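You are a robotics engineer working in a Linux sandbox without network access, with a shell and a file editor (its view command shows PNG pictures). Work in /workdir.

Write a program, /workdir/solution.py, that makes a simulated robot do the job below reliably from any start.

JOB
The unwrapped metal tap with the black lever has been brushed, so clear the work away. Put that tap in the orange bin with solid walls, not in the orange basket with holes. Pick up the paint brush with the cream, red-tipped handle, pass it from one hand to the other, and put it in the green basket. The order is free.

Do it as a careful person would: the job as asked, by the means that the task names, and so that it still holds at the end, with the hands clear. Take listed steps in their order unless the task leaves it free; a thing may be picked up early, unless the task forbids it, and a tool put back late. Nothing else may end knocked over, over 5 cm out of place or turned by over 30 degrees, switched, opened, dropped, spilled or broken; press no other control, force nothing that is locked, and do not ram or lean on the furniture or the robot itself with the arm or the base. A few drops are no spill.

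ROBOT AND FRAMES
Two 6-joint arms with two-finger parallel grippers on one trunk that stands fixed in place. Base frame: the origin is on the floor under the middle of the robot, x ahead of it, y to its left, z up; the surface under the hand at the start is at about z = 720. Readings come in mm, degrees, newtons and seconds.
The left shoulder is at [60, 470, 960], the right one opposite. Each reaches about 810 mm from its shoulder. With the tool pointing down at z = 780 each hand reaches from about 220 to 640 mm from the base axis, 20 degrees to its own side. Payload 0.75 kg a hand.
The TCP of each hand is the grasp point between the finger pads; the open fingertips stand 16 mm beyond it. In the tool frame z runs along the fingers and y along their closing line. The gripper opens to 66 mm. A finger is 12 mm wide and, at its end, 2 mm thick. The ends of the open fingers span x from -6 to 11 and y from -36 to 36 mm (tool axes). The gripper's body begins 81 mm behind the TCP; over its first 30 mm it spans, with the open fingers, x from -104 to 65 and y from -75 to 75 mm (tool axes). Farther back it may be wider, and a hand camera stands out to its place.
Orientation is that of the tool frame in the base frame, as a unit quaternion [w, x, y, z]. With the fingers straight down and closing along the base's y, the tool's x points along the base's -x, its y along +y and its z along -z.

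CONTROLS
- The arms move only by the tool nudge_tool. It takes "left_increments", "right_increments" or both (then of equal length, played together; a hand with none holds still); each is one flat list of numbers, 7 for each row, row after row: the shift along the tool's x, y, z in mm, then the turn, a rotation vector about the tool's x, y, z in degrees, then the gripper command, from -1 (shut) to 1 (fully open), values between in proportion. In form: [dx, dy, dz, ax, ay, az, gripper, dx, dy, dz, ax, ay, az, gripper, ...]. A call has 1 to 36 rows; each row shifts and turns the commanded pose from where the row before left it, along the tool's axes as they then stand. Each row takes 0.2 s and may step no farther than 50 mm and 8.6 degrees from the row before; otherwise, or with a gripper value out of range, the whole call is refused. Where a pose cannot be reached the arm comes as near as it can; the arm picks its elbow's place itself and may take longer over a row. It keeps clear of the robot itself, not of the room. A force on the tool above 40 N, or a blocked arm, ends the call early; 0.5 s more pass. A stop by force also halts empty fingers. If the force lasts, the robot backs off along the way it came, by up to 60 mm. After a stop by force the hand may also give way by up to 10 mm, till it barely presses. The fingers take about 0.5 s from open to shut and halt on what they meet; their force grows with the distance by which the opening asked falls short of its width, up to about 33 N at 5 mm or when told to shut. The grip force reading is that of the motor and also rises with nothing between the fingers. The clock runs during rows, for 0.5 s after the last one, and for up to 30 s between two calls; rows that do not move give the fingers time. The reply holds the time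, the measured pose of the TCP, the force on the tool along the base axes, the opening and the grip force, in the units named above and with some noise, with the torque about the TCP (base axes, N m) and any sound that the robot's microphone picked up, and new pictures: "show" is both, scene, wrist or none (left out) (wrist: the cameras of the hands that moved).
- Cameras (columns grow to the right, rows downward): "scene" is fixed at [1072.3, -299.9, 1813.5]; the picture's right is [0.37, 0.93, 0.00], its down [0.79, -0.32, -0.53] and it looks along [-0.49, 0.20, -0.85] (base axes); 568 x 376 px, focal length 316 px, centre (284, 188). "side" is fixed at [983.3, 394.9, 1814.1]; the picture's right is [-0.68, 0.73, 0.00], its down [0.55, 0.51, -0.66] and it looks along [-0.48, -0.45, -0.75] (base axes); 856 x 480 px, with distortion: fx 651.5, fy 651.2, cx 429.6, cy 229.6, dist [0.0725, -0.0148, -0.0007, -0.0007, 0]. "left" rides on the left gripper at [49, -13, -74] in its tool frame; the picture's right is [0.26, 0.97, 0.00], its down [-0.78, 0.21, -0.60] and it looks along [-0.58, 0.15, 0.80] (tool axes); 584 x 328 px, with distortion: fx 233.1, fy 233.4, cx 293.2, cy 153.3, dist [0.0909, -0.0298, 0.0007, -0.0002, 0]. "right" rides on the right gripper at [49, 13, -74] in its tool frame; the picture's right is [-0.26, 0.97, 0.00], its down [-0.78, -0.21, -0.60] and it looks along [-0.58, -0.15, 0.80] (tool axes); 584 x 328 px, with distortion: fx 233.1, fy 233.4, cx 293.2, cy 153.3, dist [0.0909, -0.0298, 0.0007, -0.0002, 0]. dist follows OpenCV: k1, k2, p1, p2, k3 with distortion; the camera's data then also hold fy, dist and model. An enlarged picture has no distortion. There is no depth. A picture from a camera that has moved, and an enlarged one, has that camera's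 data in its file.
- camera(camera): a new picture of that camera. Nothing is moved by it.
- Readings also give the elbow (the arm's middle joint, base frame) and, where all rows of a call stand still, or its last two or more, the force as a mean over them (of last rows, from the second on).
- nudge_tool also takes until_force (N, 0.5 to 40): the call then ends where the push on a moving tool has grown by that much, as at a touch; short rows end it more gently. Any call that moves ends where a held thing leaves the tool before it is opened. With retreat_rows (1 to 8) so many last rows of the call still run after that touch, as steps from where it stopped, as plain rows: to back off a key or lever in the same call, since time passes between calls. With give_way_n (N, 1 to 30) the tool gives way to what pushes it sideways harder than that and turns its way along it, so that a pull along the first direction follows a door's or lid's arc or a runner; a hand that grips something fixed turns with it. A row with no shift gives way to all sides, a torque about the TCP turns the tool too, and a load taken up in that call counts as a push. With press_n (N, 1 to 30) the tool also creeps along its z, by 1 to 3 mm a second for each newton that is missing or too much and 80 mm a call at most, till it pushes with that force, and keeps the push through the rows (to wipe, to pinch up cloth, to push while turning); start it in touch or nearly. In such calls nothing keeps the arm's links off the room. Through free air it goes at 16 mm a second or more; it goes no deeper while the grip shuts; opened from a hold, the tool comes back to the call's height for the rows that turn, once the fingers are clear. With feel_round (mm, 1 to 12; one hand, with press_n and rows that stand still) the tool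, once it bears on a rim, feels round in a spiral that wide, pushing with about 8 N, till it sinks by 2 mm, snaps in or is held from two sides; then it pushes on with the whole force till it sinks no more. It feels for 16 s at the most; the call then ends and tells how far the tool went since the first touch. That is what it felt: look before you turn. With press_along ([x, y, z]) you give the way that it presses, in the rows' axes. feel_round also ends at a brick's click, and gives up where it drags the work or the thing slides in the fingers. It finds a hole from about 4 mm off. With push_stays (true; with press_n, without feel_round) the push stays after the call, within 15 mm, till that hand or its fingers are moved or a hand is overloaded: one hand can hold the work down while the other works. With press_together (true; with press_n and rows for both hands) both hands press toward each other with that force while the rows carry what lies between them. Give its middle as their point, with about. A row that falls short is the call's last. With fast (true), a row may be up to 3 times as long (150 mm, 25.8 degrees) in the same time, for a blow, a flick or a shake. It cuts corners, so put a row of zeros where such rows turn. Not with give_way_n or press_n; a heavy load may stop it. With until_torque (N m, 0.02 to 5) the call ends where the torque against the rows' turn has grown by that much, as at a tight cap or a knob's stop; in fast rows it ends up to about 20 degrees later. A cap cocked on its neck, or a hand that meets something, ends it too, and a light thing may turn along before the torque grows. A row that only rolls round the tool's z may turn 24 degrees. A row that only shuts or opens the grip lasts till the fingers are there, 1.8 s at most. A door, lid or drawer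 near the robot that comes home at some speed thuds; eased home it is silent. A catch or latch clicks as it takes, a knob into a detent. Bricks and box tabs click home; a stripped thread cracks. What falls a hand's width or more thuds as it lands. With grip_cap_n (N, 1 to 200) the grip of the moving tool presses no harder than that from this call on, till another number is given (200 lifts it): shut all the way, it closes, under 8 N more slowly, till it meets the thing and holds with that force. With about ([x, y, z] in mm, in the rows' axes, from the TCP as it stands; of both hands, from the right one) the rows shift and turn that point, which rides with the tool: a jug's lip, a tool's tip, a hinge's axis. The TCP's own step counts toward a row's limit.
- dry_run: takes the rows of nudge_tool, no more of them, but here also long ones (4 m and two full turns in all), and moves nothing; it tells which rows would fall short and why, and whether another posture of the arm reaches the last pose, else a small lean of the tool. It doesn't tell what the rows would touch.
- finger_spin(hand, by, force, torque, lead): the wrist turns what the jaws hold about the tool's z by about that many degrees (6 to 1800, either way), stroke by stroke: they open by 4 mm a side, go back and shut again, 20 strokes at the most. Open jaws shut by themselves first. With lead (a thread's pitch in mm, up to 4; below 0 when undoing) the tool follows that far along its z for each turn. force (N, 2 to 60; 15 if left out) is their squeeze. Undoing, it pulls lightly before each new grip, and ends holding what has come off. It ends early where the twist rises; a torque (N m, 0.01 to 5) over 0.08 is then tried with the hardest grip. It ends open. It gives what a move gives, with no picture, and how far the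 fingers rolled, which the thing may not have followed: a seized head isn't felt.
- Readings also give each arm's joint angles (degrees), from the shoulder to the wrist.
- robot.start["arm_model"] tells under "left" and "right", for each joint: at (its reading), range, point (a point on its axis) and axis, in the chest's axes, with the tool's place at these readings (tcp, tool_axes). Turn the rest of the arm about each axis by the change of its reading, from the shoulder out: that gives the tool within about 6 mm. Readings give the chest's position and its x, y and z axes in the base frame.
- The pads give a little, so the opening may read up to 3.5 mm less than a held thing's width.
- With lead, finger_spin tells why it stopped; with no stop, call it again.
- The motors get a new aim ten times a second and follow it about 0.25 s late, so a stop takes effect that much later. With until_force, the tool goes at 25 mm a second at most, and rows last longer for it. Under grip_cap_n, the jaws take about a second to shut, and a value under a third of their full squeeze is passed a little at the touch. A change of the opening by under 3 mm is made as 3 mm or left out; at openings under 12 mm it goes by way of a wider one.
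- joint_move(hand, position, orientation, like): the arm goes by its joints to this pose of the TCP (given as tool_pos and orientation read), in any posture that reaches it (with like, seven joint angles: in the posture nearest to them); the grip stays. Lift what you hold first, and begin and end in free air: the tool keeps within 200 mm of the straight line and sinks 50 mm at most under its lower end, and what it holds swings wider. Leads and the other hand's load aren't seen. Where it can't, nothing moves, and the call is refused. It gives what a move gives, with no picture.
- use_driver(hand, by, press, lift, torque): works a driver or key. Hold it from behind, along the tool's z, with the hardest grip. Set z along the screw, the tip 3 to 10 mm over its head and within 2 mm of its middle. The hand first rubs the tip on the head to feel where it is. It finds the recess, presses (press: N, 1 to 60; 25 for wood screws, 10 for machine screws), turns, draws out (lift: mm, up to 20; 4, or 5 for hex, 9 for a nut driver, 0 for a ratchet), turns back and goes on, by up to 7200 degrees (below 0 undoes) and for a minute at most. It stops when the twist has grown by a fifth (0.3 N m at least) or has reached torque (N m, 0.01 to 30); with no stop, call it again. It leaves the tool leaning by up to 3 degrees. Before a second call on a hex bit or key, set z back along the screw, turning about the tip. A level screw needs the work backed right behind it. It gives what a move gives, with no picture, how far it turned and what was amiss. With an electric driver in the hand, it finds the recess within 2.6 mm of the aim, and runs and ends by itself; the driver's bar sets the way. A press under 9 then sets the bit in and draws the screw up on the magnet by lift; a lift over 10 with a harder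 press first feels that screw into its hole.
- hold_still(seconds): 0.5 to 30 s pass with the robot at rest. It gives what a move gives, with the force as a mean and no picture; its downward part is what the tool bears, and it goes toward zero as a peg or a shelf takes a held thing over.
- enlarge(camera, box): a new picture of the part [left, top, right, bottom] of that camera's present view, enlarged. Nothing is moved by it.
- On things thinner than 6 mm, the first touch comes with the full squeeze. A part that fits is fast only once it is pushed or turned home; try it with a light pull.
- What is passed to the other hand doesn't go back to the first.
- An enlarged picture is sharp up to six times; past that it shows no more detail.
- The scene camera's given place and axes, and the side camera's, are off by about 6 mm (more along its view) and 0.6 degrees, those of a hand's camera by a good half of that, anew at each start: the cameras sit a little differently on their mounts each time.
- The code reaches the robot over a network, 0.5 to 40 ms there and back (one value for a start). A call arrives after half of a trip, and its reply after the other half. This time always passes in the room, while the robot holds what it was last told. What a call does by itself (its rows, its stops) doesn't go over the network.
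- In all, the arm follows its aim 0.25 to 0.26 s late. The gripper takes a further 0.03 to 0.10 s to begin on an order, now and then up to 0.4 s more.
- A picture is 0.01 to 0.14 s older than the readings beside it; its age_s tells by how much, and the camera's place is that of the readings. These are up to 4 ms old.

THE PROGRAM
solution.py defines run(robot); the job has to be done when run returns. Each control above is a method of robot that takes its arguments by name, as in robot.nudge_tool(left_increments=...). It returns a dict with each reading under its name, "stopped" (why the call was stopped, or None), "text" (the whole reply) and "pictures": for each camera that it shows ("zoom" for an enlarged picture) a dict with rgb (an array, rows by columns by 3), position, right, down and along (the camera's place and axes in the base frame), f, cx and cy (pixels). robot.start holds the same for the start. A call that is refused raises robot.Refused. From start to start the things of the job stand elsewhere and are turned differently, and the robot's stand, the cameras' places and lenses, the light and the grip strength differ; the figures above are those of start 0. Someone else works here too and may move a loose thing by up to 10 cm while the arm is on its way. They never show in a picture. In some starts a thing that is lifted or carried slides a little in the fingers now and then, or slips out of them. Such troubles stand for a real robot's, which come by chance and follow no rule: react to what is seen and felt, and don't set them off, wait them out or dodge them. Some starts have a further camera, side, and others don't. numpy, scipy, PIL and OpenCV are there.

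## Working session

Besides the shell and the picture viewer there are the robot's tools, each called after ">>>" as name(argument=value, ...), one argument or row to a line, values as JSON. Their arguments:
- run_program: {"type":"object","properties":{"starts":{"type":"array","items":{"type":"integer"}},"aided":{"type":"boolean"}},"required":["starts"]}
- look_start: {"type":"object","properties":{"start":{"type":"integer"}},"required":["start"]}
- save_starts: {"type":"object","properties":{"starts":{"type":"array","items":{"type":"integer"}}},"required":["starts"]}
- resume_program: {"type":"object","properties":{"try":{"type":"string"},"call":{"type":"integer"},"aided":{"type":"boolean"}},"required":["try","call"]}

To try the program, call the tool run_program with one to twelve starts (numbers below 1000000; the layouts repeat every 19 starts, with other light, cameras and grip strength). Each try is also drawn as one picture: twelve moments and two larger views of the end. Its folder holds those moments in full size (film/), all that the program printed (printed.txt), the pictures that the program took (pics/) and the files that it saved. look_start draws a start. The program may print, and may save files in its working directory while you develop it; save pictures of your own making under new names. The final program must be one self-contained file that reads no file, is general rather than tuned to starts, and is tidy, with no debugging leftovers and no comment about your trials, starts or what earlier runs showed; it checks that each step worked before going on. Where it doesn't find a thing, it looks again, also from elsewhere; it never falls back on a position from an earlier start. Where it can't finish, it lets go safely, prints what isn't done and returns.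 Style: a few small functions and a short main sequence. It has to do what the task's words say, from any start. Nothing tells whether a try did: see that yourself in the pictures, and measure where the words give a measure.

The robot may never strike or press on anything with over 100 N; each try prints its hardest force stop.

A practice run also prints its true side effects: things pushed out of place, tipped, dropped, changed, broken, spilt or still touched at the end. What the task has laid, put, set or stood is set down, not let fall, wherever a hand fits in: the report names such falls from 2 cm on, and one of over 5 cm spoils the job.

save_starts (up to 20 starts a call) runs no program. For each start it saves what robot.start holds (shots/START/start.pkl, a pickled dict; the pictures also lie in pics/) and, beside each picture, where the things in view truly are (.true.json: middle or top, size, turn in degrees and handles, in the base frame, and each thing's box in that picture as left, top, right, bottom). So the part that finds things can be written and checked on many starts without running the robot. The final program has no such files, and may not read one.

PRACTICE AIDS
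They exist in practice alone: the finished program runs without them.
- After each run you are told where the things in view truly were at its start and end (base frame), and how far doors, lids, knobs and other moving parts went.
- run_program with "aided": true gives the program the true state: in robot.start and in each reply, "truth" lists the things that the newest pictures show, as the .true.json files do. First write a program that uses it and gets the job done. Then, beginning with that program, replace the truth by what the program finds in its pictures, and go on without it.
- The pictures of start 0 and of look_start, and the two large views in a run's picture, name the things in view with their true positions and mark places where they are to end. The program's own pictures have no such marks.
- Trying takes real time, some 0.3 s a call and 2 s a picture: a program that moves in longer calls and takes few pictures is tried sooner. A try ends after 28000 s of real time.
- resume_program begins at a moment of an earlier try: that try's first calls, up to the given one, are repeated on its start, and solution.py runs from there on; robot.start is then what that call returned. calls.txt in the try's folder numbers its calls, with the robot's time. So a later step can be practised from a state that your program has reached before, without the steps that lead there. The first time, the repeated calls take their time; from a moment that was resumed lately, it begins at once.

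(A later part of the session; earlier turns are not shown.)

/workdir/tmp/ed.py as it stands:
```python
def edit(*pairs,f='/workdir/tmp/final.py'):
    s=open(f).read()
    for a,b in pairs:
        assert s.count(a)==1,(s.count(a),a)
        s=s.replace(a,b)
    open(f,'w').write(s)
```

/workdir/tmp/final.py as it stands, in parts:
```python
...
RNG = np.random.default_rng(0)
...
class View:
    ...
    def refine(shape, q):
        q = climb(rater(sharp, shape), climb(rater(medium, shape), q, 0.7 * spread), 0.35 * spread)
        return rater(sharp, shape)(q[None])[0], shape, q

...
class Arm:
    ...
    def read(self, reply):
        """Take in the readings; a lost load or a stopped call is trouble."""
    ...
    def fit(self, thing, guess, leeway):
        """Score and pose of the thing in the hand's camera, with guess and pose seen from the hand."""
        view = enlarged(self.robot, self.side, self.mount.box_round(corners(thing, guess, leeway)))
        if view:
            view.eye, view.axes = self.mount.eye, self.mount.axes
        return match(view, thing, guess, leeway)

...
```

```bash
cd /workdir/tmp && sed -n 400,820p final.py
```

```text
        return distance(compose(q, pose(200 * UP)), self.shoulder)

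    def in_reach(self, q, length, hand=pose((0, 0, 0))):
        """The pose, leaning outward as far as it takes for a hand in it to have its wrist within reach."""
        while self.stretch(compose(q, hand)) > length:
            q = q + pose((0, 0, 0), 0, heading(self.bearing(q)) / 2)
            if slant(q) > 50:
                raise Unseen(f"the place is beyond the {self.side} arm's reach")
        return q

    def in_range(self, q):
        """The pose with its yaw within the wrist's range, which is just under a full turn."""
        twist = self.aim[3] + angle(q[3] - self.aim[3]) - self.bearing(q)
        twist = np.clip(twist if abs(twist) < 185 else angle(twist), -172, 172)
        return pose(q, self.bearing(q) + twist, q[4:])

    def follow(self, way):
        rows = []
        for a, b in zip(way, way[1:]):
            back = (turn_of(a) * FINGERS_DOWN).inv()
            turn = (back * turn_of(b) * FINGERS_DOWN).as_rotvec(degrees=True)
            rows += [*back.apply((b - a)[:3]).tolist(), *turn.tolist(), 2 * self.opening / OPEN - 1]
        reply = self.robot.nudge_tool(**{f"{self.side}_increments": rows})
        self.aim = way[-1]
        self.read(reply)

    def move(self, goal, step=30, length=BENT):
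        goal = self.in_reach(self.in_range(goal), length)
        change = goal - self.aim
        count = int(max(distance(goal, self.aim) / step, (abs(change[3]) + slant(change)) / 7)) + 1
        way = np.linspace(self.aim, goal, count + 1)
        for first in range(0, count, 36):
            self.follow(way[first:first + 37])

    def creep(self, goal):
        self.move(goal, step=17, length=STRETCHED)

    def trim(self, goal):
        """Move by what is missing between the reading and the goal, which makes up for the joints' give."""
        self.creep(self.aim + difference(self.in_reach(goal, STRETCHED), self.pose))

    def feel_down(self, goal, margin):
        """Go down from the margin over the goal until something bears the hand, then ease off.

        Friction alone stalls the hand for a moment and swings the force reading, so both are weighed.
        """
        self.creep(above(goal, margin + 24))
        for height in (margin + 10, margin):
            self.trim(above(goal, height))
        felt = []
        while self.aim[2] > goal[2] - margin - 30:
            felt = [*felt[-4:], (self.pose[2] - self.aim[2], self.push)]
            lag, growth = np.subtract(felt[-1], felt[0])
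            if lag + 0.25 * growth > 7:
                return self.creep(above(self.aim, lag))
            self.creep(above(self.aim, -2))
        raise Trouble(f"the {self.side} hand met no ground")

    def lift_off(self):
        """Rise until the fingertips are just free, so that they neither catch nor drag as they move."""
        ground = self.pose[2]
        for _ in range(10):
            if self.pose[2] < ground + 2.5:
                self.creep(above(self.aim, 3))

    def settle(self):
        self.read(self.robot.hold_still(seconds=0.5))

    def set_fingers(self, opening):
        self.opening = float(opening)
        self.follow([self.aim] * 4)

    def close_on(self, grip):
        self.set_fingers(0)
        if abs(self.gap - grip.width) > 6:
            raise Trouble(f"the {self.side} fingers shut to {self.gap:.0f} mm, not on the {grip.thing.name}")
        self.load = grip

    def let_go(self):
        self.load = None
        self.set_fingers(min(self.gap + 22, OPEN))

    def withdraw(self):
        """Leave the work: an empty hand opens, a level hand draws back, and the hand rises."""
        if not self.load and min(self.gap, self.opening) < 35:
            self.let_go()
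        if slant(self.aim) > 55:
            self.creep(compose(self.aim, pose(80 * UP)))
        if self.aim[2] < TABLE + 295:
            goal = above(self.aim, TABLE + 305 - self.aim[2])
            while self.stretch(goal) > BENT:
                goal = goal - pose(heading(self.bearing(goal)))
            self.move(goal, step=20)
        if not self.load and self.gap < OPEN - 3:
            self.set_fingers(OPEN)

    def park(self):
        """Go high and to the side, clear of the work and of the cameras' view."""
        if self.aim is not self.home:
            reply = self.robot.joint_move(
                hand=self.side, position=self.home[:3].tolist(), orientation=[0.0, 0.0, 1.0, 0.0],
                like=list(self.robot.start[f"{self.side}_joint angles"]))
            self.aim = self.home
            self.read(reply)

    def fit(self, thing, guess, leeway):
        """Score and pose of the thing in the hand's camera, with guess and pose seen from the hand."""
        view = enlarged(self.robot, self.side, self.mount.box_round(corners(thing, guess, leeway)))
        if view:
            view.eye, view.axes = self.mount.eye, self.mount.axes
        return match(view, thing, guess, leeway)

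    def calibrate(self):
        """Find the camera's true place on the hand from where it shows the fingers."""
        score, seen = self.fit(FINGERS, pose((0, 0, 0)), (12, 12, 14, 0.3, 0.3))
        if score > FINGERS.sure:
            self.mount.eye -= seen[:3]

    def rate(self, thing, guess, leeway):
        self.settle()
        score, seen = self.fit(thing, compose(inverse(self.pose), guess), leeway)
        return score, compose(self.pose, seen)

    def look(self, thing, guess, leeway):
        for _ in range(3):
            score, seen = self.rate(thing, guess, leeway)
            if score > thing.sure:
                return seen
            if score < LIKELY * thing.sure:
                break
        raise Unseen(f"the {self.side} camera does not show the {thing.name}")

    def levelled(self, seen):
        """A slight lean of a thing at rest is the hand's own: turn it away, about the hand."""
        if slant(seen) > 13:
            return seen
        return pose(self.pose[:3] + lean_of(seen).inv().apply((seen - self.pose)[:3]), seen[3])


# ------------------------------------------------------------------------------------- finding

def survey(arm, camera, thing, middle, leeway, lookout):
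    """Score and pose of the thing's best fit in one zone."""
    if camera != arm.side:
        return match(fixed_view(arm.robot, camera, corners(thing, middle, leeway)), thing, middle, leeway)
    if distance(lookout, arm.shoulder) > 660:
        return 0.0, middle
    arm.move(lookout)
    return arm.rate(thing, middle, leeway)


def hints(arm, thing, zones):
    """Poses where the thing may be, zone by zone, from the fixed cameras and then from the hand's."""
    given = []
    cameras = [name for name in ("scene", "side", arm.side) if name in arm.robot.start["pictures"]]
    for zone in zones:
        for camera in cameras:
            for _ in range(2):
                score, seen = survey(arm, camera, thing, *zone)
                if score < LIKELY * thing.sure or any(distance(seen, old) < 25 for old in given):
                    break
                given.append(seen)
                yield seen


def inspect(arm, thing, seen):
    """Look at the thing from its vantage, until it is seen where it was expected."""
    vantage = compose(thing.vantage, pose((0, -22 * arm.sign, 0)))
    leeway = (11 * thing.grain, 11 * thing.grain, 25, 25, 20)
    for _ in range(3):
        goal = compose(arm.in_reach(level(seen), BENT, vantage), vantage)
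        over_basket_and_stock = TABLE + np.clip(goal[0] - 340, 145, 290)
        arm.move(above(goal, max(over_basket_and_stock - goal[2], 0)))
        expected, seen = seen, arm.levelled(arm.look(thing, level(seen), leeway))
        if distance(seen, expected) < 30:
            break
    return seen


def find(arm, thing):
    """The thing's pose, from a search that takes in more zones each time round."""
    for count in (1, len(thing.zones) // 2, len(thing.zones)):
        for hint in hints(arm, thing, thing.zones[:count]):
            try:
                return inspect(arm, thing, hint)
            except Unseen:
                stand_clear([arm])
    raise Stuck(f"the {thing.name} is nowhere to be seen within reach")


class Container:
    """The bin or the basket: found by the empty hand, then watched by the scene camera."""

    def __init__(self, arm, thing):
        self.robot, self.thing, self.pose = arm.robot, thing, find(arm, thing)
        self.content = None     # what was brought here, and its pose seen from the container
        leeway = (45, 45, 5, 8, 2)
        view = fixed_view(self.robot, "scene", corners(thing, self.pose, leeway))
        self.score, self.watched = match(view, thing, self.pose, leeway)
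        if self.score > 0.7 * thing.sure:
            # The wrist's reading is a few degrees off, which the scene camera's truer yaw shows up.
            wrist_error = pose(arm.pose, angle(self.watched[3] - self.pose[3]))
            self.pose[:2] = compose(wrist_error, self.pose - pose(arm.pose))[:2]

    def check_place(self):
        """If the container has left its place, follow it and begin the step again."""
        leeway = (110, 110, 3, 35, 1)
        view = fixed_view(self.robot, "scene", corners(self.thing, self.watched, leeway))
        score_here, _ = match(view, self.thing, self.watched, (8, 8, 3, 2, 1))
        if score_here > 0.7 * self.score:
            return
        score, seen = match(view, self.thing, self.watched, leeway)
        if score > max(score_here + 0.15, 0.65 * self.score):
            self.pose, self.watched = self.pose + difference(seen, self.watched) * [1, 1, 0, 1, 0, 0], seen
            raise Trouble(f"the {self.thing.name} has been moved")

    def holds(self, thing, seen):
        """Whether both ends of the thing are within the rim and below it."""
        seen = compose(inverse(self.pose), seen)
        ends = np.array([compose(seen, pose((share * thing.box[0], 0, 0))) for share in (-0.8, 0.8)])
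        return (abs(ends[:, :2]) < self.thing.box[:2]).all() and (ends[:, 2] < 0).all()

    def locate(self, arm, thing):
        """The thing's pose; once it has been brought here, this is the first place to look."""
        if self.content:
            try:
                return inspect(arm, self.content[0], compose(self.pose, self.content[1]))
            except Unseen:
                stand_clear([arm])
        return find(arm, thing)


# ------------------------------------------------------------------------------------ handling

def stand_clear(arms):
    for arm in sorted(arms, key=lambda arm: arm.load is not None):
        arm.withdraw()
    for arm in arms:
        if not arm.load:
            arm.park()


def empty_hands(arms):
    """Set down on the table whatever is still held."""
    for arm in arms:
        if arm.load:
            arm.move(above(arm.free_place, 260))
            arm.feel_down(arm.free_place, 24)
            arm.let_go()
    stand_clear(arms)


def pick(arm, grip, seen):
    for _ in range(3):
        arm.creep(above(compose(seen, grip.hand), 52))
        expected, seen = seen, arm.levelled(arm.look(grip.thing, seen, (22, 22, 14, 12, 12)))
        if distance(seen, expected) < 12:
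            break
    arm.opening, arm.free_place = grip.width + 24, compose(seen, grip.hand)
    arm.feel_down(arm.free_place, 10)
    arm.set_fingers(grip.width + 8)
    if arm.gap > grip.width + 12:
        arm.lift_off()      # a fingertip may be caught on the ground or its edge
    arm.close_on(grip)
    arm.creep(above(arm.aim, 135))


def pass_brush(giver, taker):
    """The giver holds the brush upright by its ferrule; the taker comes from the other side to its neck."""
    if taker.load:
        return
    if not giver.load:
        pick(giver, FERRULE, find(giver, BRUSH))
        giver.move(pose((400, -140, TABLE + 180), 90))
    giver.move(pose((400, -90, TABLE + 200), 90, (0, 90)))
    brush = giver.look(HELD_BRUSH, compose(giver.pose, inverse(FERRULE.hand)), (30, 10, 15, 12, 28))
    brush = compose(brush, pose((0, 0, 0), 0, (0, 180)))
    taker.move(pose((400, 130, TABLE + 290), -90))
    taker.move(above(facing_neck(brush, 95), -20))
    meet(taker, brush)
    taker.free_place = pose((380, -80, TABLE + 16), -90)
    taker.close_on(NECK)
    giver.let_go()
    taker.settle()


def facing_neck(brush, standoff):
    """The taker's pose before the neck: never from below, where the basket is."""
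    return compose(leaning_at_most(compose(brush, NECK.hand), 86), pose(standoff * UP))


def meet(arm, brush):
    """Bring the open fingers round the neck of the offered brush, looking after each step."""

    def sight(guess, leeway):
        return compose(guess, level(compose(inverse(guess), arm.look(HANDLE, guess, leeway))))

    brush = sight(brush, (60, 70, 45, 20, 24))
    for standoff in (35, -4, -4, -4, -4, -4):
        arm.trim(facing_neck(brush, standoff))
        brush = sight(brush, (20, 20, 15, 10, 15))
        miss = abs(compose(inverse(facing_neck(brush, -4)), arm.pose)[:3])
        if (miss < (7, 4, 3)).all():
            break
    if (miss > (14, 10, 6)).any():
        raise Trouble("the hands did not meet at the brush")


def lower_tap(arm, target):
    """Carry the tap over the bin's low lip and down onto what lies in the bin."""
    goal = compose(target.pose, pose((-72, 4, -95), 0, (25, 0)))
    if arm.aim[2] < TABLE + 200:
        arm.move(pose((430, goal[1], arm.aim[2]), goal[3]))
    arm.move(compose(target.pose, pose((-250, 0, 60), 0, (25, 0))))
    arm.move(above(goal, 130))
    target.check_place()
    target.content = TAP_ON_STOCK, pose((-44, 0, -104))
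    arm.feel_down(goal, 27)


def lower_brush(arm, target):
    """Carry the brush over the basket and down, level, onto the middle of its floor."""
    if arm.aim[2] < TABLE + 200:
        arm.withdraw()
    arm.move(above(target.pose, 160))
    target.check_place()
    spot = pose((6, 0, -98), 180)
    target.content = BRUSH, spot
    brush = arm.look(HANDLE, compose(arm.pose, inverse(NECK.hand)), (35, 8, 20, 8, 28))
    goal = compose(compose(target.pose, spot), compose(inverse(brush), arm.pose))
    arm.feel_down(leaning_at_most(goal, 17), 21)
    arm.lift_off()


def stow(arm, grip, target, lower):
    """Take the thing and set it down in the container, until it is seen lying there."""
    for _ in range(3):
        if not arm.load:
            seen = target.locate(arm, grip.thing)
            if target.holds(grip.thing, seen):
                return target.check_place()
            target.content = None
            pick(arm, grip, seen)
        lower(arm, target)
        arm.let_go()
        arm.creep(above(arm.aim, 50))
        arm.withdraw()
    raise Trouble(f"the {grip.thing.name} is not yet seen in the {target.thing.name}")


# ------------------------------------------------------------------------------------- the job

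def attempt(arms, step, *details):
    """Do a step; after trouble, get clear and begin it again, every third time with a new grip."""
    for number in range(8):
        try:
            stand_clear(arms)
            if number in (3, 6):
                empty_hands(arms)
            return step(*details)
        except (Trouble, arms[0].robot.Refused) as trouble:
            print(f"Trouble: {trouble}")
    raise Stuck("it went wrong each time")


def clear_tap(left, right):
    target = attempt([left, right], Container, right, BIN)
    attempt([left, right], stow, right, NUT, target, lower_tap)


def clear_brush(left, right):
    target = attempt([left, right], Container, left, BASKET)
    attempt([left, right], pass_brush, right, left)
    attempt([left, right], stow, left, NECK, target, lower_brush)


def come_to_rest(*arms):
    attempt(arms, empty_hands, arms)


def run(robot):
    arms = Arm(robot, "left"), Arm(robot, "right")
    for part, words in ((clear_tap, "putting the tap in the orange bin"),
                        (come_to_rest, "clearing the hands after the tap"),
                        (clear_brush, "passing the brush over and putting it in the green basket"),
                        (come_to_rest, "clearing the hands after the brush")):
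        try:
            part(*arms)
        except Stuck as reason:
            print(f"NOT DONE: {words} ({reason})")
```

```bash
cd /workdir/tmp && python3 - <<'E'
from ed import edit
edit(("""        score, shape, q = max(fits, key=lambda fit: fit[0])
        fits.append(refine(shape, q + RNG.standard_normal(6) * spread * 0.75))
""","""        _, shape, q = max(fits, key=lambda fit: fit[0])
        fits.append(refine(shape, q + RNG.standard_normal(6) * spread * 0.75))
    score, _, q = max(fits, key=lambda fit: fit[0])
"""))
E
awk 'length>110{print FILENAME": "FNR": "length}' final.py; python3 -m pyflakes final.py 2>&1 | head; python3 -c "import ast;ast.parse(open('final.py').read())"; grep -n "open(\|pickle\|imwrite\|truth\|#" final.py; cp final.py ../solution.py; md5sum final.py ../solution.py
```

```text
python3.13: No module named pyflakes
15:LIKELY = 0.85                       # the share of a sure score from which a fit is worth another look
16:BENT, STRETCHED = 560.0, 595.0      # shoulder to wrist; the force reading is poor in a stretched arm
34:# ---------------------------------------------------------------------------------------- poses
35:# A pose is [x, y, z, yaw, lean x, lean y]. Without lean, a thing lies level and a hand points down
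36:# with its camera looking ahead along the yaw; the lean swings the fingers toward x and y.
97:# ------------------------------------------------------------------- what the things look like
102:    shapes: list            # its edges, once for each way that it can lie
103:    box: tuple              # half its length, width and height
104:    grain: float            # the step of the search for it
105:    sure: float             # the score from which a fit counts as the thing
106:    hue: tuple = (0, 999)   # its colour's hue, and how far that may be off
107:    spots: tuple = ()       # (x, y, z, weight): where that colour speaks for or against it
108:    vantage: tuple = ()     # the pose, seen from the thing, from which a hand sees it well
109:    zones: tuple = ()       # where to search: (middle, leeway, a hand's pose that overlooks it)
152:    # outline and pocket of an open finger
159:    # thread and nut
162:    # body, spout and nozzle
166:    # stem, hub and lever
179:    # outline from the red tip to the bristles, the seams across it, and the hole in the tip
194:    # outer and inner rim, from the low lip at the front; the corners of the walls
208:    # rim and floor
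223:    hand: np.ndarray        # the hand's pose, seen from the thing
232:# -------------------------------------------------------------------------------------- seeing
367:# ------------------------------------------------------------------------------------ the arms
540:# ------------------------------------------------------------------------------------- finding
596:        self.content = None     # what was brought here, and its pose seen from the container
601:            # The wrist's reading is a few degrees off, which the scene camera's truer yaw shows up.
633:# ------------------------------------------------------------------------------------ handling
663:        arm.lift_off()      # a fingertip may be caught on the ground or its edge
751:# ------------------------------------------------------------------------------------- the job
17c23f084f9b83605a345d6bfa1c6f67  final.py
17c23f084f9b83605a345d6bfa1c6f67  ../solution.py
```

>>> run_program(
  starts=[209,210,211,212,213,214,215,216,217,218,219,220],
)

```text
start 209: the program ran to its end; ended at 231 s after 170 calls; force stops 0; side effects: none; picture: runs/020_start209/film.png
truly, at the start (base frame, mm): black-lever tap middle [446.0, -266.0, 733.0], turned 125.0 degrees; parts bin middle [773.0, -335.0, 887.0], turned -93.0 degrees; paint brush middle [377.0, -82.0, 726.0], turned -171.0 degrees; plastic basket middle [348.0, 247.0, 769.0], turned 179.0 degrees; black-lever tap handle middle [401.0, -276.0, 729.0], turned to 0.0 degrees (shut 0.0, open 90.0)
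truly, at the end (base frame, mm): black-lever tap middle [739.0, -330.0, 852.0], turned 2.0 degrees; parts bin middle [773.0, -335.0, 887.0], turned -93.0 degrees; paint brush middle [337.0, 250.0, 729.0], turned 90.0 degrees; plastic basket middle [348.0, 247.0, 769.0], turned 179.0 degrees; ball valve middle [388.0, -460.0, 738.0], turned -90.0 degrees; ball valve handle middle [418.0, -460.0, 730.0], turned to 0.0 degrees (shut 0.0, open 90.0); hinge leaf middle [680.0, -310.0, 841.0], turned to -0.0 degrees (shut 0.0, open 175.0); small bag of hinges middle [697.0, -322.0, 834.0]; butt hinge middle [701.0, -311.0, 840.0], turned -94.0 degrees; tap flange middle [698.0, -362.0, 826.0], turned -88.0 degrees; butt hinge middle [701.0, -311.0, 836.0], turned -93.0 degrees; butt hinge middle [703.0, -311.0, 832.0], turned -94.0 degrees
truly, parts that move: black-lever tap handle turns from 0 (shut) to 90 (open) degrees: 0 at the start, 0 to 0 on the way, 0 at the end; ball valve handle turns from 0 (shut) to 90 (open) degrees: 0 at the start, 0 to 0 on the way, 0 at the end; hinge leaf turns from 0 (shut) to 175 (open) degrees: -0 at the start, -0 to -0 on the way, -0 at the end; long-lever tap handle turns from 0 (shut) to 90 (open) degrees: 0 at the start, 0 to 0.5 on the way, 0.5 at the end; hinge leaf turns from 0 (shut) to 175 (open) degrees: -0 at the start, -0 to -0 on the way, -0 at the end; hinge leaf turns from 0 (shut) to 175 (open) degrees: -0 at the start, -0 to -0 on the way, -0 at the end

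start 210: the program ran to its end; ended at 203 s after 140 calls; force stops 0; side effects: none; picture: runs/020_start210/film.png
truly, at the start (base frame, mm): black-lever tap middle [433.0, -318.0, 733.0], turned -179.0 degrees; parts bin middle [773.0, -334.0, 887.0], turned -93.0 degrees; paint brush middle [423.0, -153.0, 726.0], turned 169.0 degrees; plastic basket middle [365.0, 330.0, 769.0], turned 2.0 degrees
truly, at the end (base frame, mm): black-lever tap middle [733.0, -327.0, 853.0], turned 0.0 degrees; parts bin middle [774.0, -334.0, 887.0], turned -93.0 degrees; paint brush middle [366.0, 324.0, 729.0], turned 90.0 degrees; plastic basket middle [364.0, 331.0, 769.0], turned 2.0 degrees; ball valve middle [388.0, -460.0, 738.0], turned -90.0 degrees; ball valve handle middle [418.0, -460.0, 730.0], turned to 0.0 degrees (shut 0.0, open 90.0); hinge leaf middle [680.0, -312.0, 837.0], turned to -0.0 degrees (shut 0.0, open 175.0); tap flange middle [696.0, -365.0, 826.0], turned -88.0 degrees; butt hinge middle [701.0, -313.0, 841.0], turned -94.0 degrees; small bag of hinges middle [699.0, -325.0, 833.0]; butt hinge middle [702.0, -313.0, 837.0], turned -93.0 degrees
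truly, parts that move: black-lever tap handle turns from 0 (shut) to 90 (open) degrees: 0 at the start, 0 to 0 on the way, 0 at the end; ball valve handle turns from 0 (shut) to 90 (open) degrees: 0 at the start, 0 to 0 on the way, 0 at the end; hinge leaf turns from 0 (shut) to 175 (open) degrees: -0 at the start, -0 to -0 on the way, -0 at the end; long-lever tap handle turns from 0 (shut) to 90 (open) degrees: 0 at the start, 0 to 0.1 on the way, 0.1 at the end; hinge leaf turns from 0 (shut) to 175 (open) degrees: -0 at the start, -0 to -0 on the way, -0 at the end; hinge leaf turns from 0 (shut) to 175 (open) degrees: 0 at the start, 0 to 0 on the way, 0 at the end; valve box lid turns from 0 (shut) to 170 (open) degrees: -0 at the start, -0 to -0 on the way, -0 at the end

start 211: the program ran to its end; ended at 204 s after 150 calls; force stops 0; side effects: none; picture: runs/020_start211/film.png
truly, at the start (base frame, mm): black-lever tap middle [369.0, -329.0, 733.0], turned 128.0 degrees; parts bin middle [773.0, -334.0, 887.0], turned -93.0 degrees; paint brush middle [418.0, -178.0, 726.0], turned -171.0 degrees; plastic basket middle [376.0, 228.0, 769.0], turned -169.0 degrees; black-lever tap handle middle [324.0, -342.0, 729.0], turned to 0.0 degrees (shut 0.0, open 90.0); ball valve middle [388.0, -460.0, 738.0], turned -90.0 degrees
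truly, at the end (base frame, mm): black-lever tap middle [738.0, -330.0, 853.0], turned 3.0 degrees; parts bin middle [774.0, -334.0, 887.0], turned -93.0 degrees; paint brush middle [369.0, 227.0, 729.0], turned 97.0 degrees; plastic basket middle [376.0, 228.0, 769.0], turned -169.0 degrees; ball valve middle [388.0, -460.0, 738.0], turned -90.0 degrees; ball valve handle middle [418.0, -460.0, 730.0], turned to 0.0 degrees (shut 0.0, open 90.0); hinge leaf middle [681.0, -312.0, 840.0], turned to -0.0 degrees (shut 0.0, open 175.0); tap flange middle [696.0, -365.0, 826.0], turned -89.0 degrees; small bag of hinges middle [698.0, -325.0, 833.0]; butt hinge middle [702.0, -314.0, 840.0], turned -95.0 degrees
truly, parts that move: black-lever tap handle turns from 0 (shut) to 90 (open) degrees: 0 at the start, 0 to 0 on the way, 0 at the end; ball valve handle turns from 0 (shut) to 90 (open) degrees: 0 at the start, 0 to 0 on the way, 0 at the end; hinge leaf turns from 0 (shut) to 175 (open) degrees: -0 at the start, -0 to -0 on the way, -0 at the end; long-lever tap handle turns from 0 (shut) to 90 (open) degrees: 0 at the start, 0 to 0.2 on the way, 0.2 at the end; hinge leaf turns from 0 (shut) to 175 (open) degrees: -0 at the start, -0 to -0 on the way, -0 at the end; hinge leaf turns from 0 (shut) to 175 (open) degrees: 0 at the start, 0 to 0 on the way, 0 at the end; valve box lid turns from 0 (shut) to 170 (open) degrees: -0 at the start, -0 to -0 on the way, -0 at the end

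start 212: the program ran to its end; ended at 227 s after 155 calls; force stops 0; side effects: none; picture: runs/020_start212/film.png
truly, at the start (base frame, mm): black-lever tap middle [467.0, -320.0, 733.0], turned -153.0 degrees; parts bin middle [773.0, -385.0, 887.0], turned -93.0 degrees; paint brush middle [358.0, -146.0, 726.0], turned 44.0 degrees; plastic basket middle [354.0, 178.0, 769.0], turned 3.0 degrees
truly, at the end (base frame, mm): black-lever tap middle [743.0, -366.0, 852.0], turned -3.0 degrees; parts bin middle [775.0, -385.0, 887.0], turned -93.0 degrees; paint brush middle [360.0, 169.0, 729.0], turned 92.0 degrees; plastic basket middle [353.0, 182.0, 769.0], turned 3.0 degrees; ball valve middle [388.0, -510.0, 738.0], turned -90.0 degrees; ball valve handle middle [418.0, -510.0, 730.0], turned to 0.0 degrees (shut 0.0, open 90.0); hinge leaf middle [681.0, -361.0, 840.0], turned to -0.0 degrees (shut 0.0, open 175.0); butt hinge middle [703.0, -363.0, 840.0], turned -94.0 degrees; small bag of hinges middle [698.0, -369.0, 833.0]; sleeved lime-handled tap middle [708.0, -251.0, 887.0], turned 178.0 degrees; butt hinge middle [703.0, -363.0, 836.0], turned -94.0 degrees; soap dish middle [673.0, -182.0, 863.0], turned -87.0 degrees; butt hinge middle [706.0, -363.0, 831.0], turned -94.0 degrees; tap flange middle [702.0, -413.0, 825.0], turned -88.0 degrees; butt hinge middle [707.0, -363.0, 824.0], turned -91.0 degrees
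truly, parts that move: black-lever tap handle turns from 0 (shut) to 90 (open) degrees: 0 at the start, 0 to 0 on the way, 0 at the end; ball valve handle turns from 0 (shut) to 90 (open) degrees: 0 at the start, 0 to 0 on the way, 0 at the end; hinge leaf turns from 0 (shut) to 175 (open) degrees: -0 at the start, -0 to -0 on the way, -0 at the end; long-lever tap handle turns from 0 (shut) to 90 (open) degrees: 0 at the start, 0 to 0.1 on the way, 0.1 at the end; hinge leaf turns from 0 (shut) to 175 (open) degrees: -0 at the start, -0 to -0 on the way, -0 at the end; hinge leaf turns from 0 (shut) to 175 (open) degrees: 0.9 at the start, 0.9 to 0.9 on the way, 0.9 at the end; valve box lid turns from 0 (shut) to 170 (open) degrees: -0 at the start, -0 to -0 on the way, -0 at the end

start 213: the program ran to its end; ended at 212 s after 150 calls; force stops 0; side effects: none; picture: runs/020_start213/film.png
truly, at the start (base frame, mm): black-lever tap middle [458.0, -342.0, 733.0], turned -140.0 degrees; parts bin middle [773.0, -384.0, 887.0], turned -93.0 degrees; paint brush middle [427.0, -79.0, 726.0], turned 151.0 degrees; plastic basket middle [381.0, 336.0, 769.0], turned 176.0 degrees
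truly, at the end (base frame, mm): black-lever tap middle [735.0, -380.0, 852.0], turned 4.0 degrees; parts bin middle [774.0, -385.0, 887.0], turned -93.0 degrees; paint brush middle [371.0, 320.0, 729.0], turned 81.0 degrees; plastic basket middle [377.0, 332.0, 769.0], turned 176.0 degrees; ball valve middle [388.0, -510.0, 738.0], turned -90.0 degrees; ball valve handle middle [418.0, -510.0, 730.0], turned to 0.0 degrees (shut 0.0, open 90.0); hinge leaf middle [680.0, -363.0, 840.0], turned to -0.0 degrees (shut 0.0, open 175.0); butt hinge middle [701.0, -363.0, 840.0], turned -92.0 degrees; small bag of hinges middle [697.0, -375.0, 834.0]; sleeved lime-handled tap middle [709.0, -251.0, 888.0], turned 177.0 degrees; butt hinge middle [703.0, -363.0, 836.0], turned -92.0 degrees; tap flange middle [696.0, -415.0, 826.0], turned -88.0 degrees; soap dish middle [673.0, -181.0, 863.0], turned -88.0 degrees; butt hinge middle [706.0, -363.0, 831.0], turned -92.0 degrees; butt hinge middle [707.0, -362.0, 824.0], turned -89.0 degrees
truly, parts that move: black-lever tap handle turns from 0 (shut) to 90 (open) degrees: 0 at the start, 0 to 0 on the way, 0 at the end; ball valve handle turns from 0 (shut) to 90 (open) degrees: 0 at the start, 0 to 0 on the way, 0 at the end; hinge leaf turns from 0 (shut) to 175 (open) degrees: -0 at the start, -0 to -0 on the way, -0 at the end; long-lever tap handle turns from 0 (shut) to 90 (open) degrees: 0 at the start, 0 to 0.1 on the way, 0.1 at the end; hinge leaf turns from 0 (shut) to 175 (open) degrees: -0 at the start, -0 to -0 on the way, -0 at the end; hinge leaf turns from 0 (shut) to 175 (open) degrees: 0 at the start, 0 to 0 on the way, 0 at the end; valve box lid turns from 0 (shut) to 170 (open) degrees: -0 at the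 start, -0 to -0 on the way, -0 at the end

start 214: the program ran to its end; ended at 224 s after 162 calls; force stops 0; side effects: none; picture: runs/020_start214/film.png
truly, at the start (base frame, mm): black-lever tap middle [372.0, -316.0, 733.0], turned 16.0 degrees; parts bin middle [773.0, -334.0, 887.0], turned -93.0 degrees; paint brush middle [419.0, -27.0, 726.0], turned 60.0 degrees; plastic basket middle [391.0, 373.0, 769.0], turned -166.0 degrees; black-lever tap handle middle [377.0, -270.0, 729.0], turned to 0.0 degrees (shut 0.0, open 90.0)
truly, at the end (base frame, mm): black-lever tap middle [745.0, -325.0, 852.0], turned -3.0 degrees; parts bin middle [774.0, -334.0, 887.0], turned -93.0 degrees; paint brush middle [385.0, 376.0, 729.0], turned 107.0 degrees; plastic basket middle [391.0, 373.0, 769.0], turned -166.0 degrees; ball valve middle [388.0, -460.0, 738.0], turned -90.0 degrees; ball valve handle middle [418.0, -460.0, 730.0], turned to 0.0 degrees (shut 0.0, open 90.0); hinge leaf middle [679.0, -313.0, 840.0], turned to -0.0 degrees (shut 0.0, open 175.0); tap flange middle [696.0, -365.0, 826.0], turned -89.0 degrees; butt hinge middle [700.0, -314.0, 840.0], turned -94.0 degrees; small bag of hinges middle [698.0, -325.0, 833.0]
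truly, parts that move: black-lever tap handle turns from 0 (shut) to 90 (open) degrees: 0 at the start, 0 to 0.2 on the way, 0.2 at the end; ball valve handle turns from 0 (shut) to 90 (open) degrees: 0 at the start, 0 to 0 on the way, 0 at the end; hinge leaf turns from 0 (shut) to 175 (open) degrees: -0 at the start, -0 to -0 on the way, -0 at the end; long-lever tap handle turns from 0 (shut) to 90 (open) degrees: 0 at the start, 0 to 0.1 on the way, 0.1 at the end; hinge leaf turns from 0 (shut) to 175 (open) degrees: -0 at the start, -0 to -0 on the way, -0 at the end; hinge leaf turns from 0 (shut) to 175 (open) degrees: 0.1 at the start, 0.1 to 0.1 on the way, 0.1 at the end; valve box lid turns from 0 (shut) to 170 (open) degrees: -0 at the start, -0 to -0 on the way, -0 at the end

start 215: the program ran to its end; ended at 222 s after 161 calls; force stops 0; side effects: none; picture: runs/020_start215/film.png
truly, at the start (base frame, mm): black-lever tap middle [459.0, -223.0, 733.0], turned -41.0 degrees; parts bin middle [773.0, -334.0, 887.0], turned -93.0 degrees; paint brush middle [375.0, -78.0, 726.0], turned 30.0 degrees; plastic basket middle [400.0, 252.0, 769.0], turned -2.0 degrees
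truly, at the end (base frame, mm): black-lever tap middle [739.0, -318.0, 852.0], turned 0.0 degrees; parts bin middle [773.0, -334.0, 887.0], turned -93.0 degrees; paint brush middle [400.0, 257.0, 729.0], turned 91.0 degrees; plastic basket middle [400.0, 252.0, 769.0], turned -2.0 degrees; ball valve middle [388.0, -460.0, 738.0], turned -90.0 degrees; ball valve handle middle [418.0, -460.0, 730.0], turned to 0.0 degrees (shut 0.0, open 90.0); hinge leaf middle [681.0, -314.0, 839.0], turned to -0.0 degrees (shut 0.0, open 175.0); small bag of hinges middle [697.0, -325.0, 833.0]; butt hinge middle [702.0, -315.0, 840.0], turned -93.0 degrees
truly, parts that move: ball valve handle turns from 0 (shut) to 90 (open) degrees: 0 at the start, 0 to 0 on the way, 0 at the end; black-lever tap handle turns from 0 (shut) to 90 (open) degrees: 0 at the start, 0 to 0.6 on the way, 0.6 at the end; hinge leaf turns from 0 (shut) to 175 (open) degrees: -0 at the start, -0 to -0 on the way, -0 at the end; hinge leaf turns from 0 (shut) to 175 (open) degrees: -0 at the start, -0 to -0 on the way, -0 at the end; hinge leaf turns from 0 (shut) to 175 (open) degrees: 0 at the start, 0 to 0 on the way, 0 at the end; long-lever tap handle turns from 0 (shut) to 90 (open) degrees: 0 at the start, 0 to 0.1 on the way, 0.1 at the end; hinge leaf turns from 0 (shut) to 175 (open) degrees: -0 at the start, -0 to -0 on the way, -0 at the end; hinge leaf turns from 0 (shut) to 175 (open) degrees: 0 at the start, 0 to 0 on the way, 0 at the end

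start 216: the program ran to its end; ended at 214 s after 158 calls; force stops 0; side effects: none; picture: runs/020_start216/film.png
truly, at the start (base frame, mm): black-lever tap middle [305.0, -299.0, 734.0], turned 90.0 degrees; parts bin middle [773.0, -335.0, 887.0], turned -93.0 degrees; paint brush middle [427.0, -209.0, 726.0], turned 73.0 degrees; plastic basket middle [390.0, 291.0, 769.0], turned -163.0 degrees; black-lever tap handle middle [262.0, -282.0, 729.0], turned to -0.0 degrees (shut 0.0, open 90.0); ball valve middle [388.0, -460.0, 738.0], turned -90.0 degrees
truly, at the end (base frame, mm): black-lever tap middle [739.0, -326.0, 853.0], turned -4.0 degrees; parts bin middle [774.0, -334.0, 887.0], turned -93.0 degrees; paint brush middle [394.0, 294.0, 729.0], turned 107.0 degrees; plastic basket middle [390.0, 291.0, 769.0], turned -163.0 degrees; ball valve middle [388.0, -460.0, 738.0], turned -90.0 degrees; ball valve handle middle [418.0, -460.0, 730.0], turned to 0.0 degrees (shut 0.0, open 90.0); hinge leaf middle [681.0, -314.0, 838.0], turned to -0.0 degrees (shut 0.0, open 175.0); tap flange middle [696.0, -365.0, 826.0], turned -88.0 degrees; small bag of hinges middle [697.0, -325.0, 833.0]; butt hinge middle [702.0, -315.0, 840.0], turned -93.0 degrees; butt hinge middle [702.0, -315.0, 837.0], turned -92.0 degrees; butt hinge middle [706.0, -315.0, 831.0], turned -92.0 degrees
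truly, parts that move: black-lever tap handle turns from 0 (shut) to 90 (open) degrees: -0 at the start, -0 to -0 on the way, 0 at the end; ball valve handle turns from 0 (shut) to 90 (open) degrees: 0 at the start, 0 to 0 on the way, 0 at the end; hinge leaf turns from 0 (shut) to 175 (open) degrees: -0 at the start, -0 to -0 on the way, -0 at the end; long-lever tap handle turns from 0 (shut) to 90 (open) degrees: 0 at the start, 0 to 0.2 on the way, 0.2 at the end; hinge leaf turns from 0 (shut) to 175 (open) degrees: -0 at the start, -0 to -0 on the way, -0 at the end; hinge leaf turns from 0 (shut) to 175 (open) degrees: 0.1 at the start, 0.1 to 0.1 on the way, 0.1 at the end; valve box lid turns from 0 (shut) to 170 (open) degrees: -0 at the start, -0 to -0 on the way, -0 at the end

start 217: the program ran to its end; ended at 216 s after 156 calls; force stops 0; side effects: none; picture: runs/020_start217/film.png
truly, at the start (base frame, mm): black-lever tap middle [346.0, -336.0, 733.0], turned -146.0 degrees; parts bin middle [773.0, -334.0, 887.0], turned -93.0 degrees; paint brush middle [391.0, -138.0, 726.0], turned 34.0 degrees; plastic basket middle [386.0, 247.0, 769.0], turned -20.0 degrees; black-lever tap handle middle [356.0, -382.0, 729.0], turned to 0.0 degrees (shut 0.0, open 90.0); ball valve middle [388.0, -460.0, 738.0], turned -90.0 degrees; ball valve handle middle [418.0, -460.0, 730.0], turned to 0.0 degrees (shut 0.0, open 90.0)
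truly, at the end (base frame, mm): black-lever tap middle [739.0, -330.0, 852.0], turned 3.0 degrees; parts bin middle [774.0, -334.0, 887.0], turned -93.0 degrees; paint brush middle [378.0, 256.0, 729.0], turned 70.0 degrees; plastic basket middle [386.0, 247.0, 769.0], turned -20.0 degrees; ball valve middle [388.0, -460.0, 738.0], turned -90.0 degrees; ball valve handle middle [418.0, -460.0, 730.0], turned to 0.0 degrees (shut 0.0, open 90.0); hinge leaf middle [681.0, -312.0, 841.0], turned to -0.0 degrees (shut 0.0, open 175.0); tap flange middle [697.0, -364.0, 826.0], turned -89.0 degrees; small bag of hinges middle [698.0, -323.0, 833.0]; butt hinge middle [702.0, -313.0, 840.0], turned -94.0 degrees; butt hinge middle [702.0, -313.0, 836.0], turned -93.0 degrees; butt hinge middle [704.0, -313.0, 831.0], turned -94.0 degrees
truly, parts that move: black-lever tap handle turns from 0 (shut) to 90 (open) degrees: 0 at the start, 0 to 0 on the way, 0 at the end; ball valve handle turns from 0 (shut) to 90 (open) degrees: 0 at the start, 0 to 0 on the way, 0 at the end; hinge leaf turns from 0 (shut) to 175 (open) degrees: -0 at the start, -0 to -0 on the way, -0 at the end; long-lever tap handle turns from 0 (shut) to 90 (open) degrees: 0 at the start, 0 to 0.1 on the way, 0.1 at the end; hinge leaf turns from 0 (shut) to 175 (open) degrees: -0 at the start, -0 to -0 on the way, -0 at the end; hinge leaf turns from 0 (shut) to 175 (open) degrees: -0 at the start, -0 to -0 on the way, -0 at the end; valve box lid turns from 0 (shut) to 170 (open) degrees: -0 at the start, -0 to -0 on the way, -0 at the end

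start 218: the program ran to its end; ended at 210 s after 149 calls; force stops 0; side effects: none; picture: runs/020_start218/film.png
truly, at the start (base frame, mm): black-lever tap middle [350.0, -346.0, 733.0], turned -137.0 degrees; parts bin middle [773.0, -335.0, 887.0], turned -93.0 degrees; paint brush middle [422.0, -15.0, 726.0], turned -172.0 degrees; plastic basket middle [372.0, 321.0, 769.0], turned -10.0 degrees
truly, at the end (base frame, mm): black-lever tap middle [736.0, -330.0, 852.0], turned 4.0 degrees; parts bin middle [773.0, -335.0, 887.0], turned -93.0 degrees; paint brush middle [368.0, 322.0, 729.0], turned 85.0 degrees; plastic basket middle [372.0, 321.0, 769.0], turned -10.0 degrees; ball valve middle [388.0, -460.0, 738.0], turned -90.0 degrees; ball valve handle middle [418.0, -460.0, 730.0], turned to 0.0 degrees (shut 0.0, open 90.0); hinge leaf middle [681.0, -313.0, 840.0], turned to -0.0 degrees (shut 0.0, open 175.0); tap flange middle [696.0, -365.0, 825.0], turned -89.0 degrees; small bag of hinges middle [697.0, -325.0, 833.0]; butt hinge middle [702.0, -314.0, 840.0], turned -93.0 degrees; butt hinge middle [703.0, -314.0, 836.0], turned -92.0 degrees
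truly, parts that move: black-lever tap handle turns from 0 (shut) to 90 (open) degrees: 0 at the start, 0 to 0.1 on the way, 0 at the end; ball valve handle turns from 0 (shut) to 90 (open) degrees: 0 at the start, 0 to 0 on the way, 0 at the end; hinge leaf turns from 0 (shut) to 175 (open) degrees: -0 at the start, -0 to -0 on the way, -0 at the end; long-lever tap handle turns from 0 (shut) to 90 (open) degrees: 0 at the start, 0 to 0.2 on the way, 0.2 at the end; hinge leaf turns from 0 (shut) to 175 (open) degrees: -0 at the start, -0 to -0 on the way, -0 at the end; hinge leaf turns from 0 (shut) to 175 (open) degrees: 0 at the start, 0 to 0 on the way, 0 at the end; valve box lid turns from 0 (shut) to 170 (open) degrees: -0 at the start, -0 to -0 on the way, -0 at the end

start 219: the program ran to its end; ended at 203 s after 141 calls; force stops 0; side effects: none; picture: runs/020_start219/film.png
truly, at the start (base frame, mm): black-lever tap middle [354.0, -271.0, 733.0], turned 63.0 degrees; parts bin middle [773.0, -335.0, 887.0], turned -93.0 degrees; paint brush middle [348.0, -76.0, 726.0], turned 39.0 degrees; plastic basket middle [410.0, 276.0, 769.0], turned -172.0 degrees; black-lever tap handle middle [324.0, -236.0, 729.0], turned to 0.0 degrees (shut 0.0, open 90.0)
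truly, at the end (base frame, mm): black-lever tap middle [734.0, -322.0, 852.0], turned 3.0 degrees; parts bin middle [774.0, -334.0, 887.0], turned -93.0 degrees; paint brush middle [422.0, 285.0, 729.0], turned 101.0 degrees; plastic basket middle [410.0, 276.0, 769.0], turned -172.0 degrees; ball valve middle [388.0, -460.0, 738.0], turned -90.0 degrees; ball valve handle middle [418.0, -460.0, 730.0], turned to 0.0 degrees (shut 0.0, open 90.0); hinge leaf middle [680.0, -314.0, 837.0], turned to -0.0 degrees (shut 0.0, open 175.0); tap flange middle [696.0, -366.0, 825.0], turned -88.0 degrees; butt hinge middle [700.0, -315.0, 840.0], turned -93.0 degrees; small bag of hinges middle [699.0, -325.0, 833.0]; butt hinge middle [702.0, -315.0, 837.0], turned -93.0 degrees; butt hinge middle [706.0, -315.0, 831.0], turned -93.0 degrees
truly, parts that move: black-lever tap handle turns from 0 (shut) to 90 (open) degrees: 0 at the start, 0 to 0 on the way, 0 at the end; ball valve handle turns from 0 (shut) to 90 (open) degrees: 0 at the start, 0 to 0 on the way, 0 at the end; hinge leaf turns from 0 (shut) to 175 (open) degrees: -0 at the start, -0 to -0 on the way, -0 at the end; hinge leaf turns from 0 (shut) to 175 (open) degrees: -0 at the start, -0 to -0 on the way, -0 at the end; hinge leaf turns from 0 (shut) to 175 (open) degrees: 0 at the start, 0 to 0 on the way, 0 at the end; long-lever tap handle turns from 0 (shut) to 90 (open) degrees: 0 at the start, 0 to 0.1 on the way, 0.1 at the end; hinge leaf turns from 0 (shut) to 175 (open) degrees: -0 at the start, -0 to -0 on the way, -0 at the end; hinge leaf turns from 0 (shut) to 175 (open) degrees: 0.1 at the start, 0.1 to 0.1 on the way, 0.1 at the end

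start 220: the program ran to its end; ended at 200 s after 145 calls; force stops 0; side effects: none; picture: runs/020_start220/film.png
truly, at the start (base frame, mm): black-lever tap middle [397.0, -224.0, 733.0], turned 78.0 degrees; parts bin middle [773.0, -334.0, 887.0], turned -93.0 degrees; paint brush middle [366.0, -12.0, 726.0], turned -140.0 degrees; plastic basket middle [394.0, 319.0, 769.0], turned -173.0 degrees; black-lever tap handle middle [359.0, -198.0, 729.0], turned to 0.0 degrees (shut 0.0, open 90.0)
truly, at the end (base frame, mm): black-lever tap middle [736.0, -326.0, 853.0], turned -3.0 degrees; parts bin middle [773.0, -334.0, 887.0], turned -93.0 degrees; paint brush middle [402.0, 309.0, 729.0], turned 96.0 degrees; plastic basket middle [394.0, 319.0, 769.0], turned -173.0 degrees; ball valve middle [388.0, -460.0, 738.0], turned -90.0 degrees; ball valve handle middle [418.0, -460.0, 730.0], turned to 0.0 degrees (shut 0.0, open 90.0); hinge leaf middle [680.0, -310.0, 838.0], turned to -0.0 degrees (shut 0.0, open 175.0); tap flange middle [695.0, -361.0, 826.0], turned -89.0 degrees; butt hinge middle [701.0, -311.0, 841.0], turned -93.0 degrees; small bag of hinges middle [698.0, -319.0, 832.0]; butt hinge middle [701.0, -311.0, 837.0], turned -93.0 degrees; butt hinge middle [704.0, -311.0, 831.0], turned -93.0 degrees
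truly, parts that move: black-lever tap handle turns from 0 (shut) to 90 (open) degrees: 0 at the start, 0 to 0 on the way, 0 at the end; ball valve handle turns from 0 (shut) to 90 (open) degrees: 0 at the start, 0 to 0 on the way, 0 at the end; hinge leaf turns from 0 (shut) to 175 (open) degrees: -0 at the start, -0 to -0 on the way, -0 at the end; long-lever tap handle turns from 0 (shut) to 90 (open) degrees: 0 at the start, 0 to 0.2 on the way, 0.2 at the end; hinge leaf turns from 0 (shut) to 175 (open) degrees: -0 at the start, -0 to -0 on the way, -0 at the end; hinge leaf turns from 0 (shut) to 175 (open) degrees: 0 at the start, 0 to 0 on the way, 0 at the end; valve box lid turns from 0 (shut) to 170 (open) degrees: -0 at the start, -0 to -0 on the way, -0 at the end
```

```bash
cd /workdir; for d in runs/020_*; do echo "== $d: $(cat $d/printed.txt | head -5)"; done
```

```text
== runs/020_start209: 
== runs/020_start210: 
== runs/020_start211: 
== runs/020_start212: 
== runs/020_start213: 
== runs/020_start214: 
== runs/020_start215: 
== runs/020_start216: 
== runs/020_start217: 
== runs/020_start218: 
== runs/020_start219: 
== runs/020_start220: 
```

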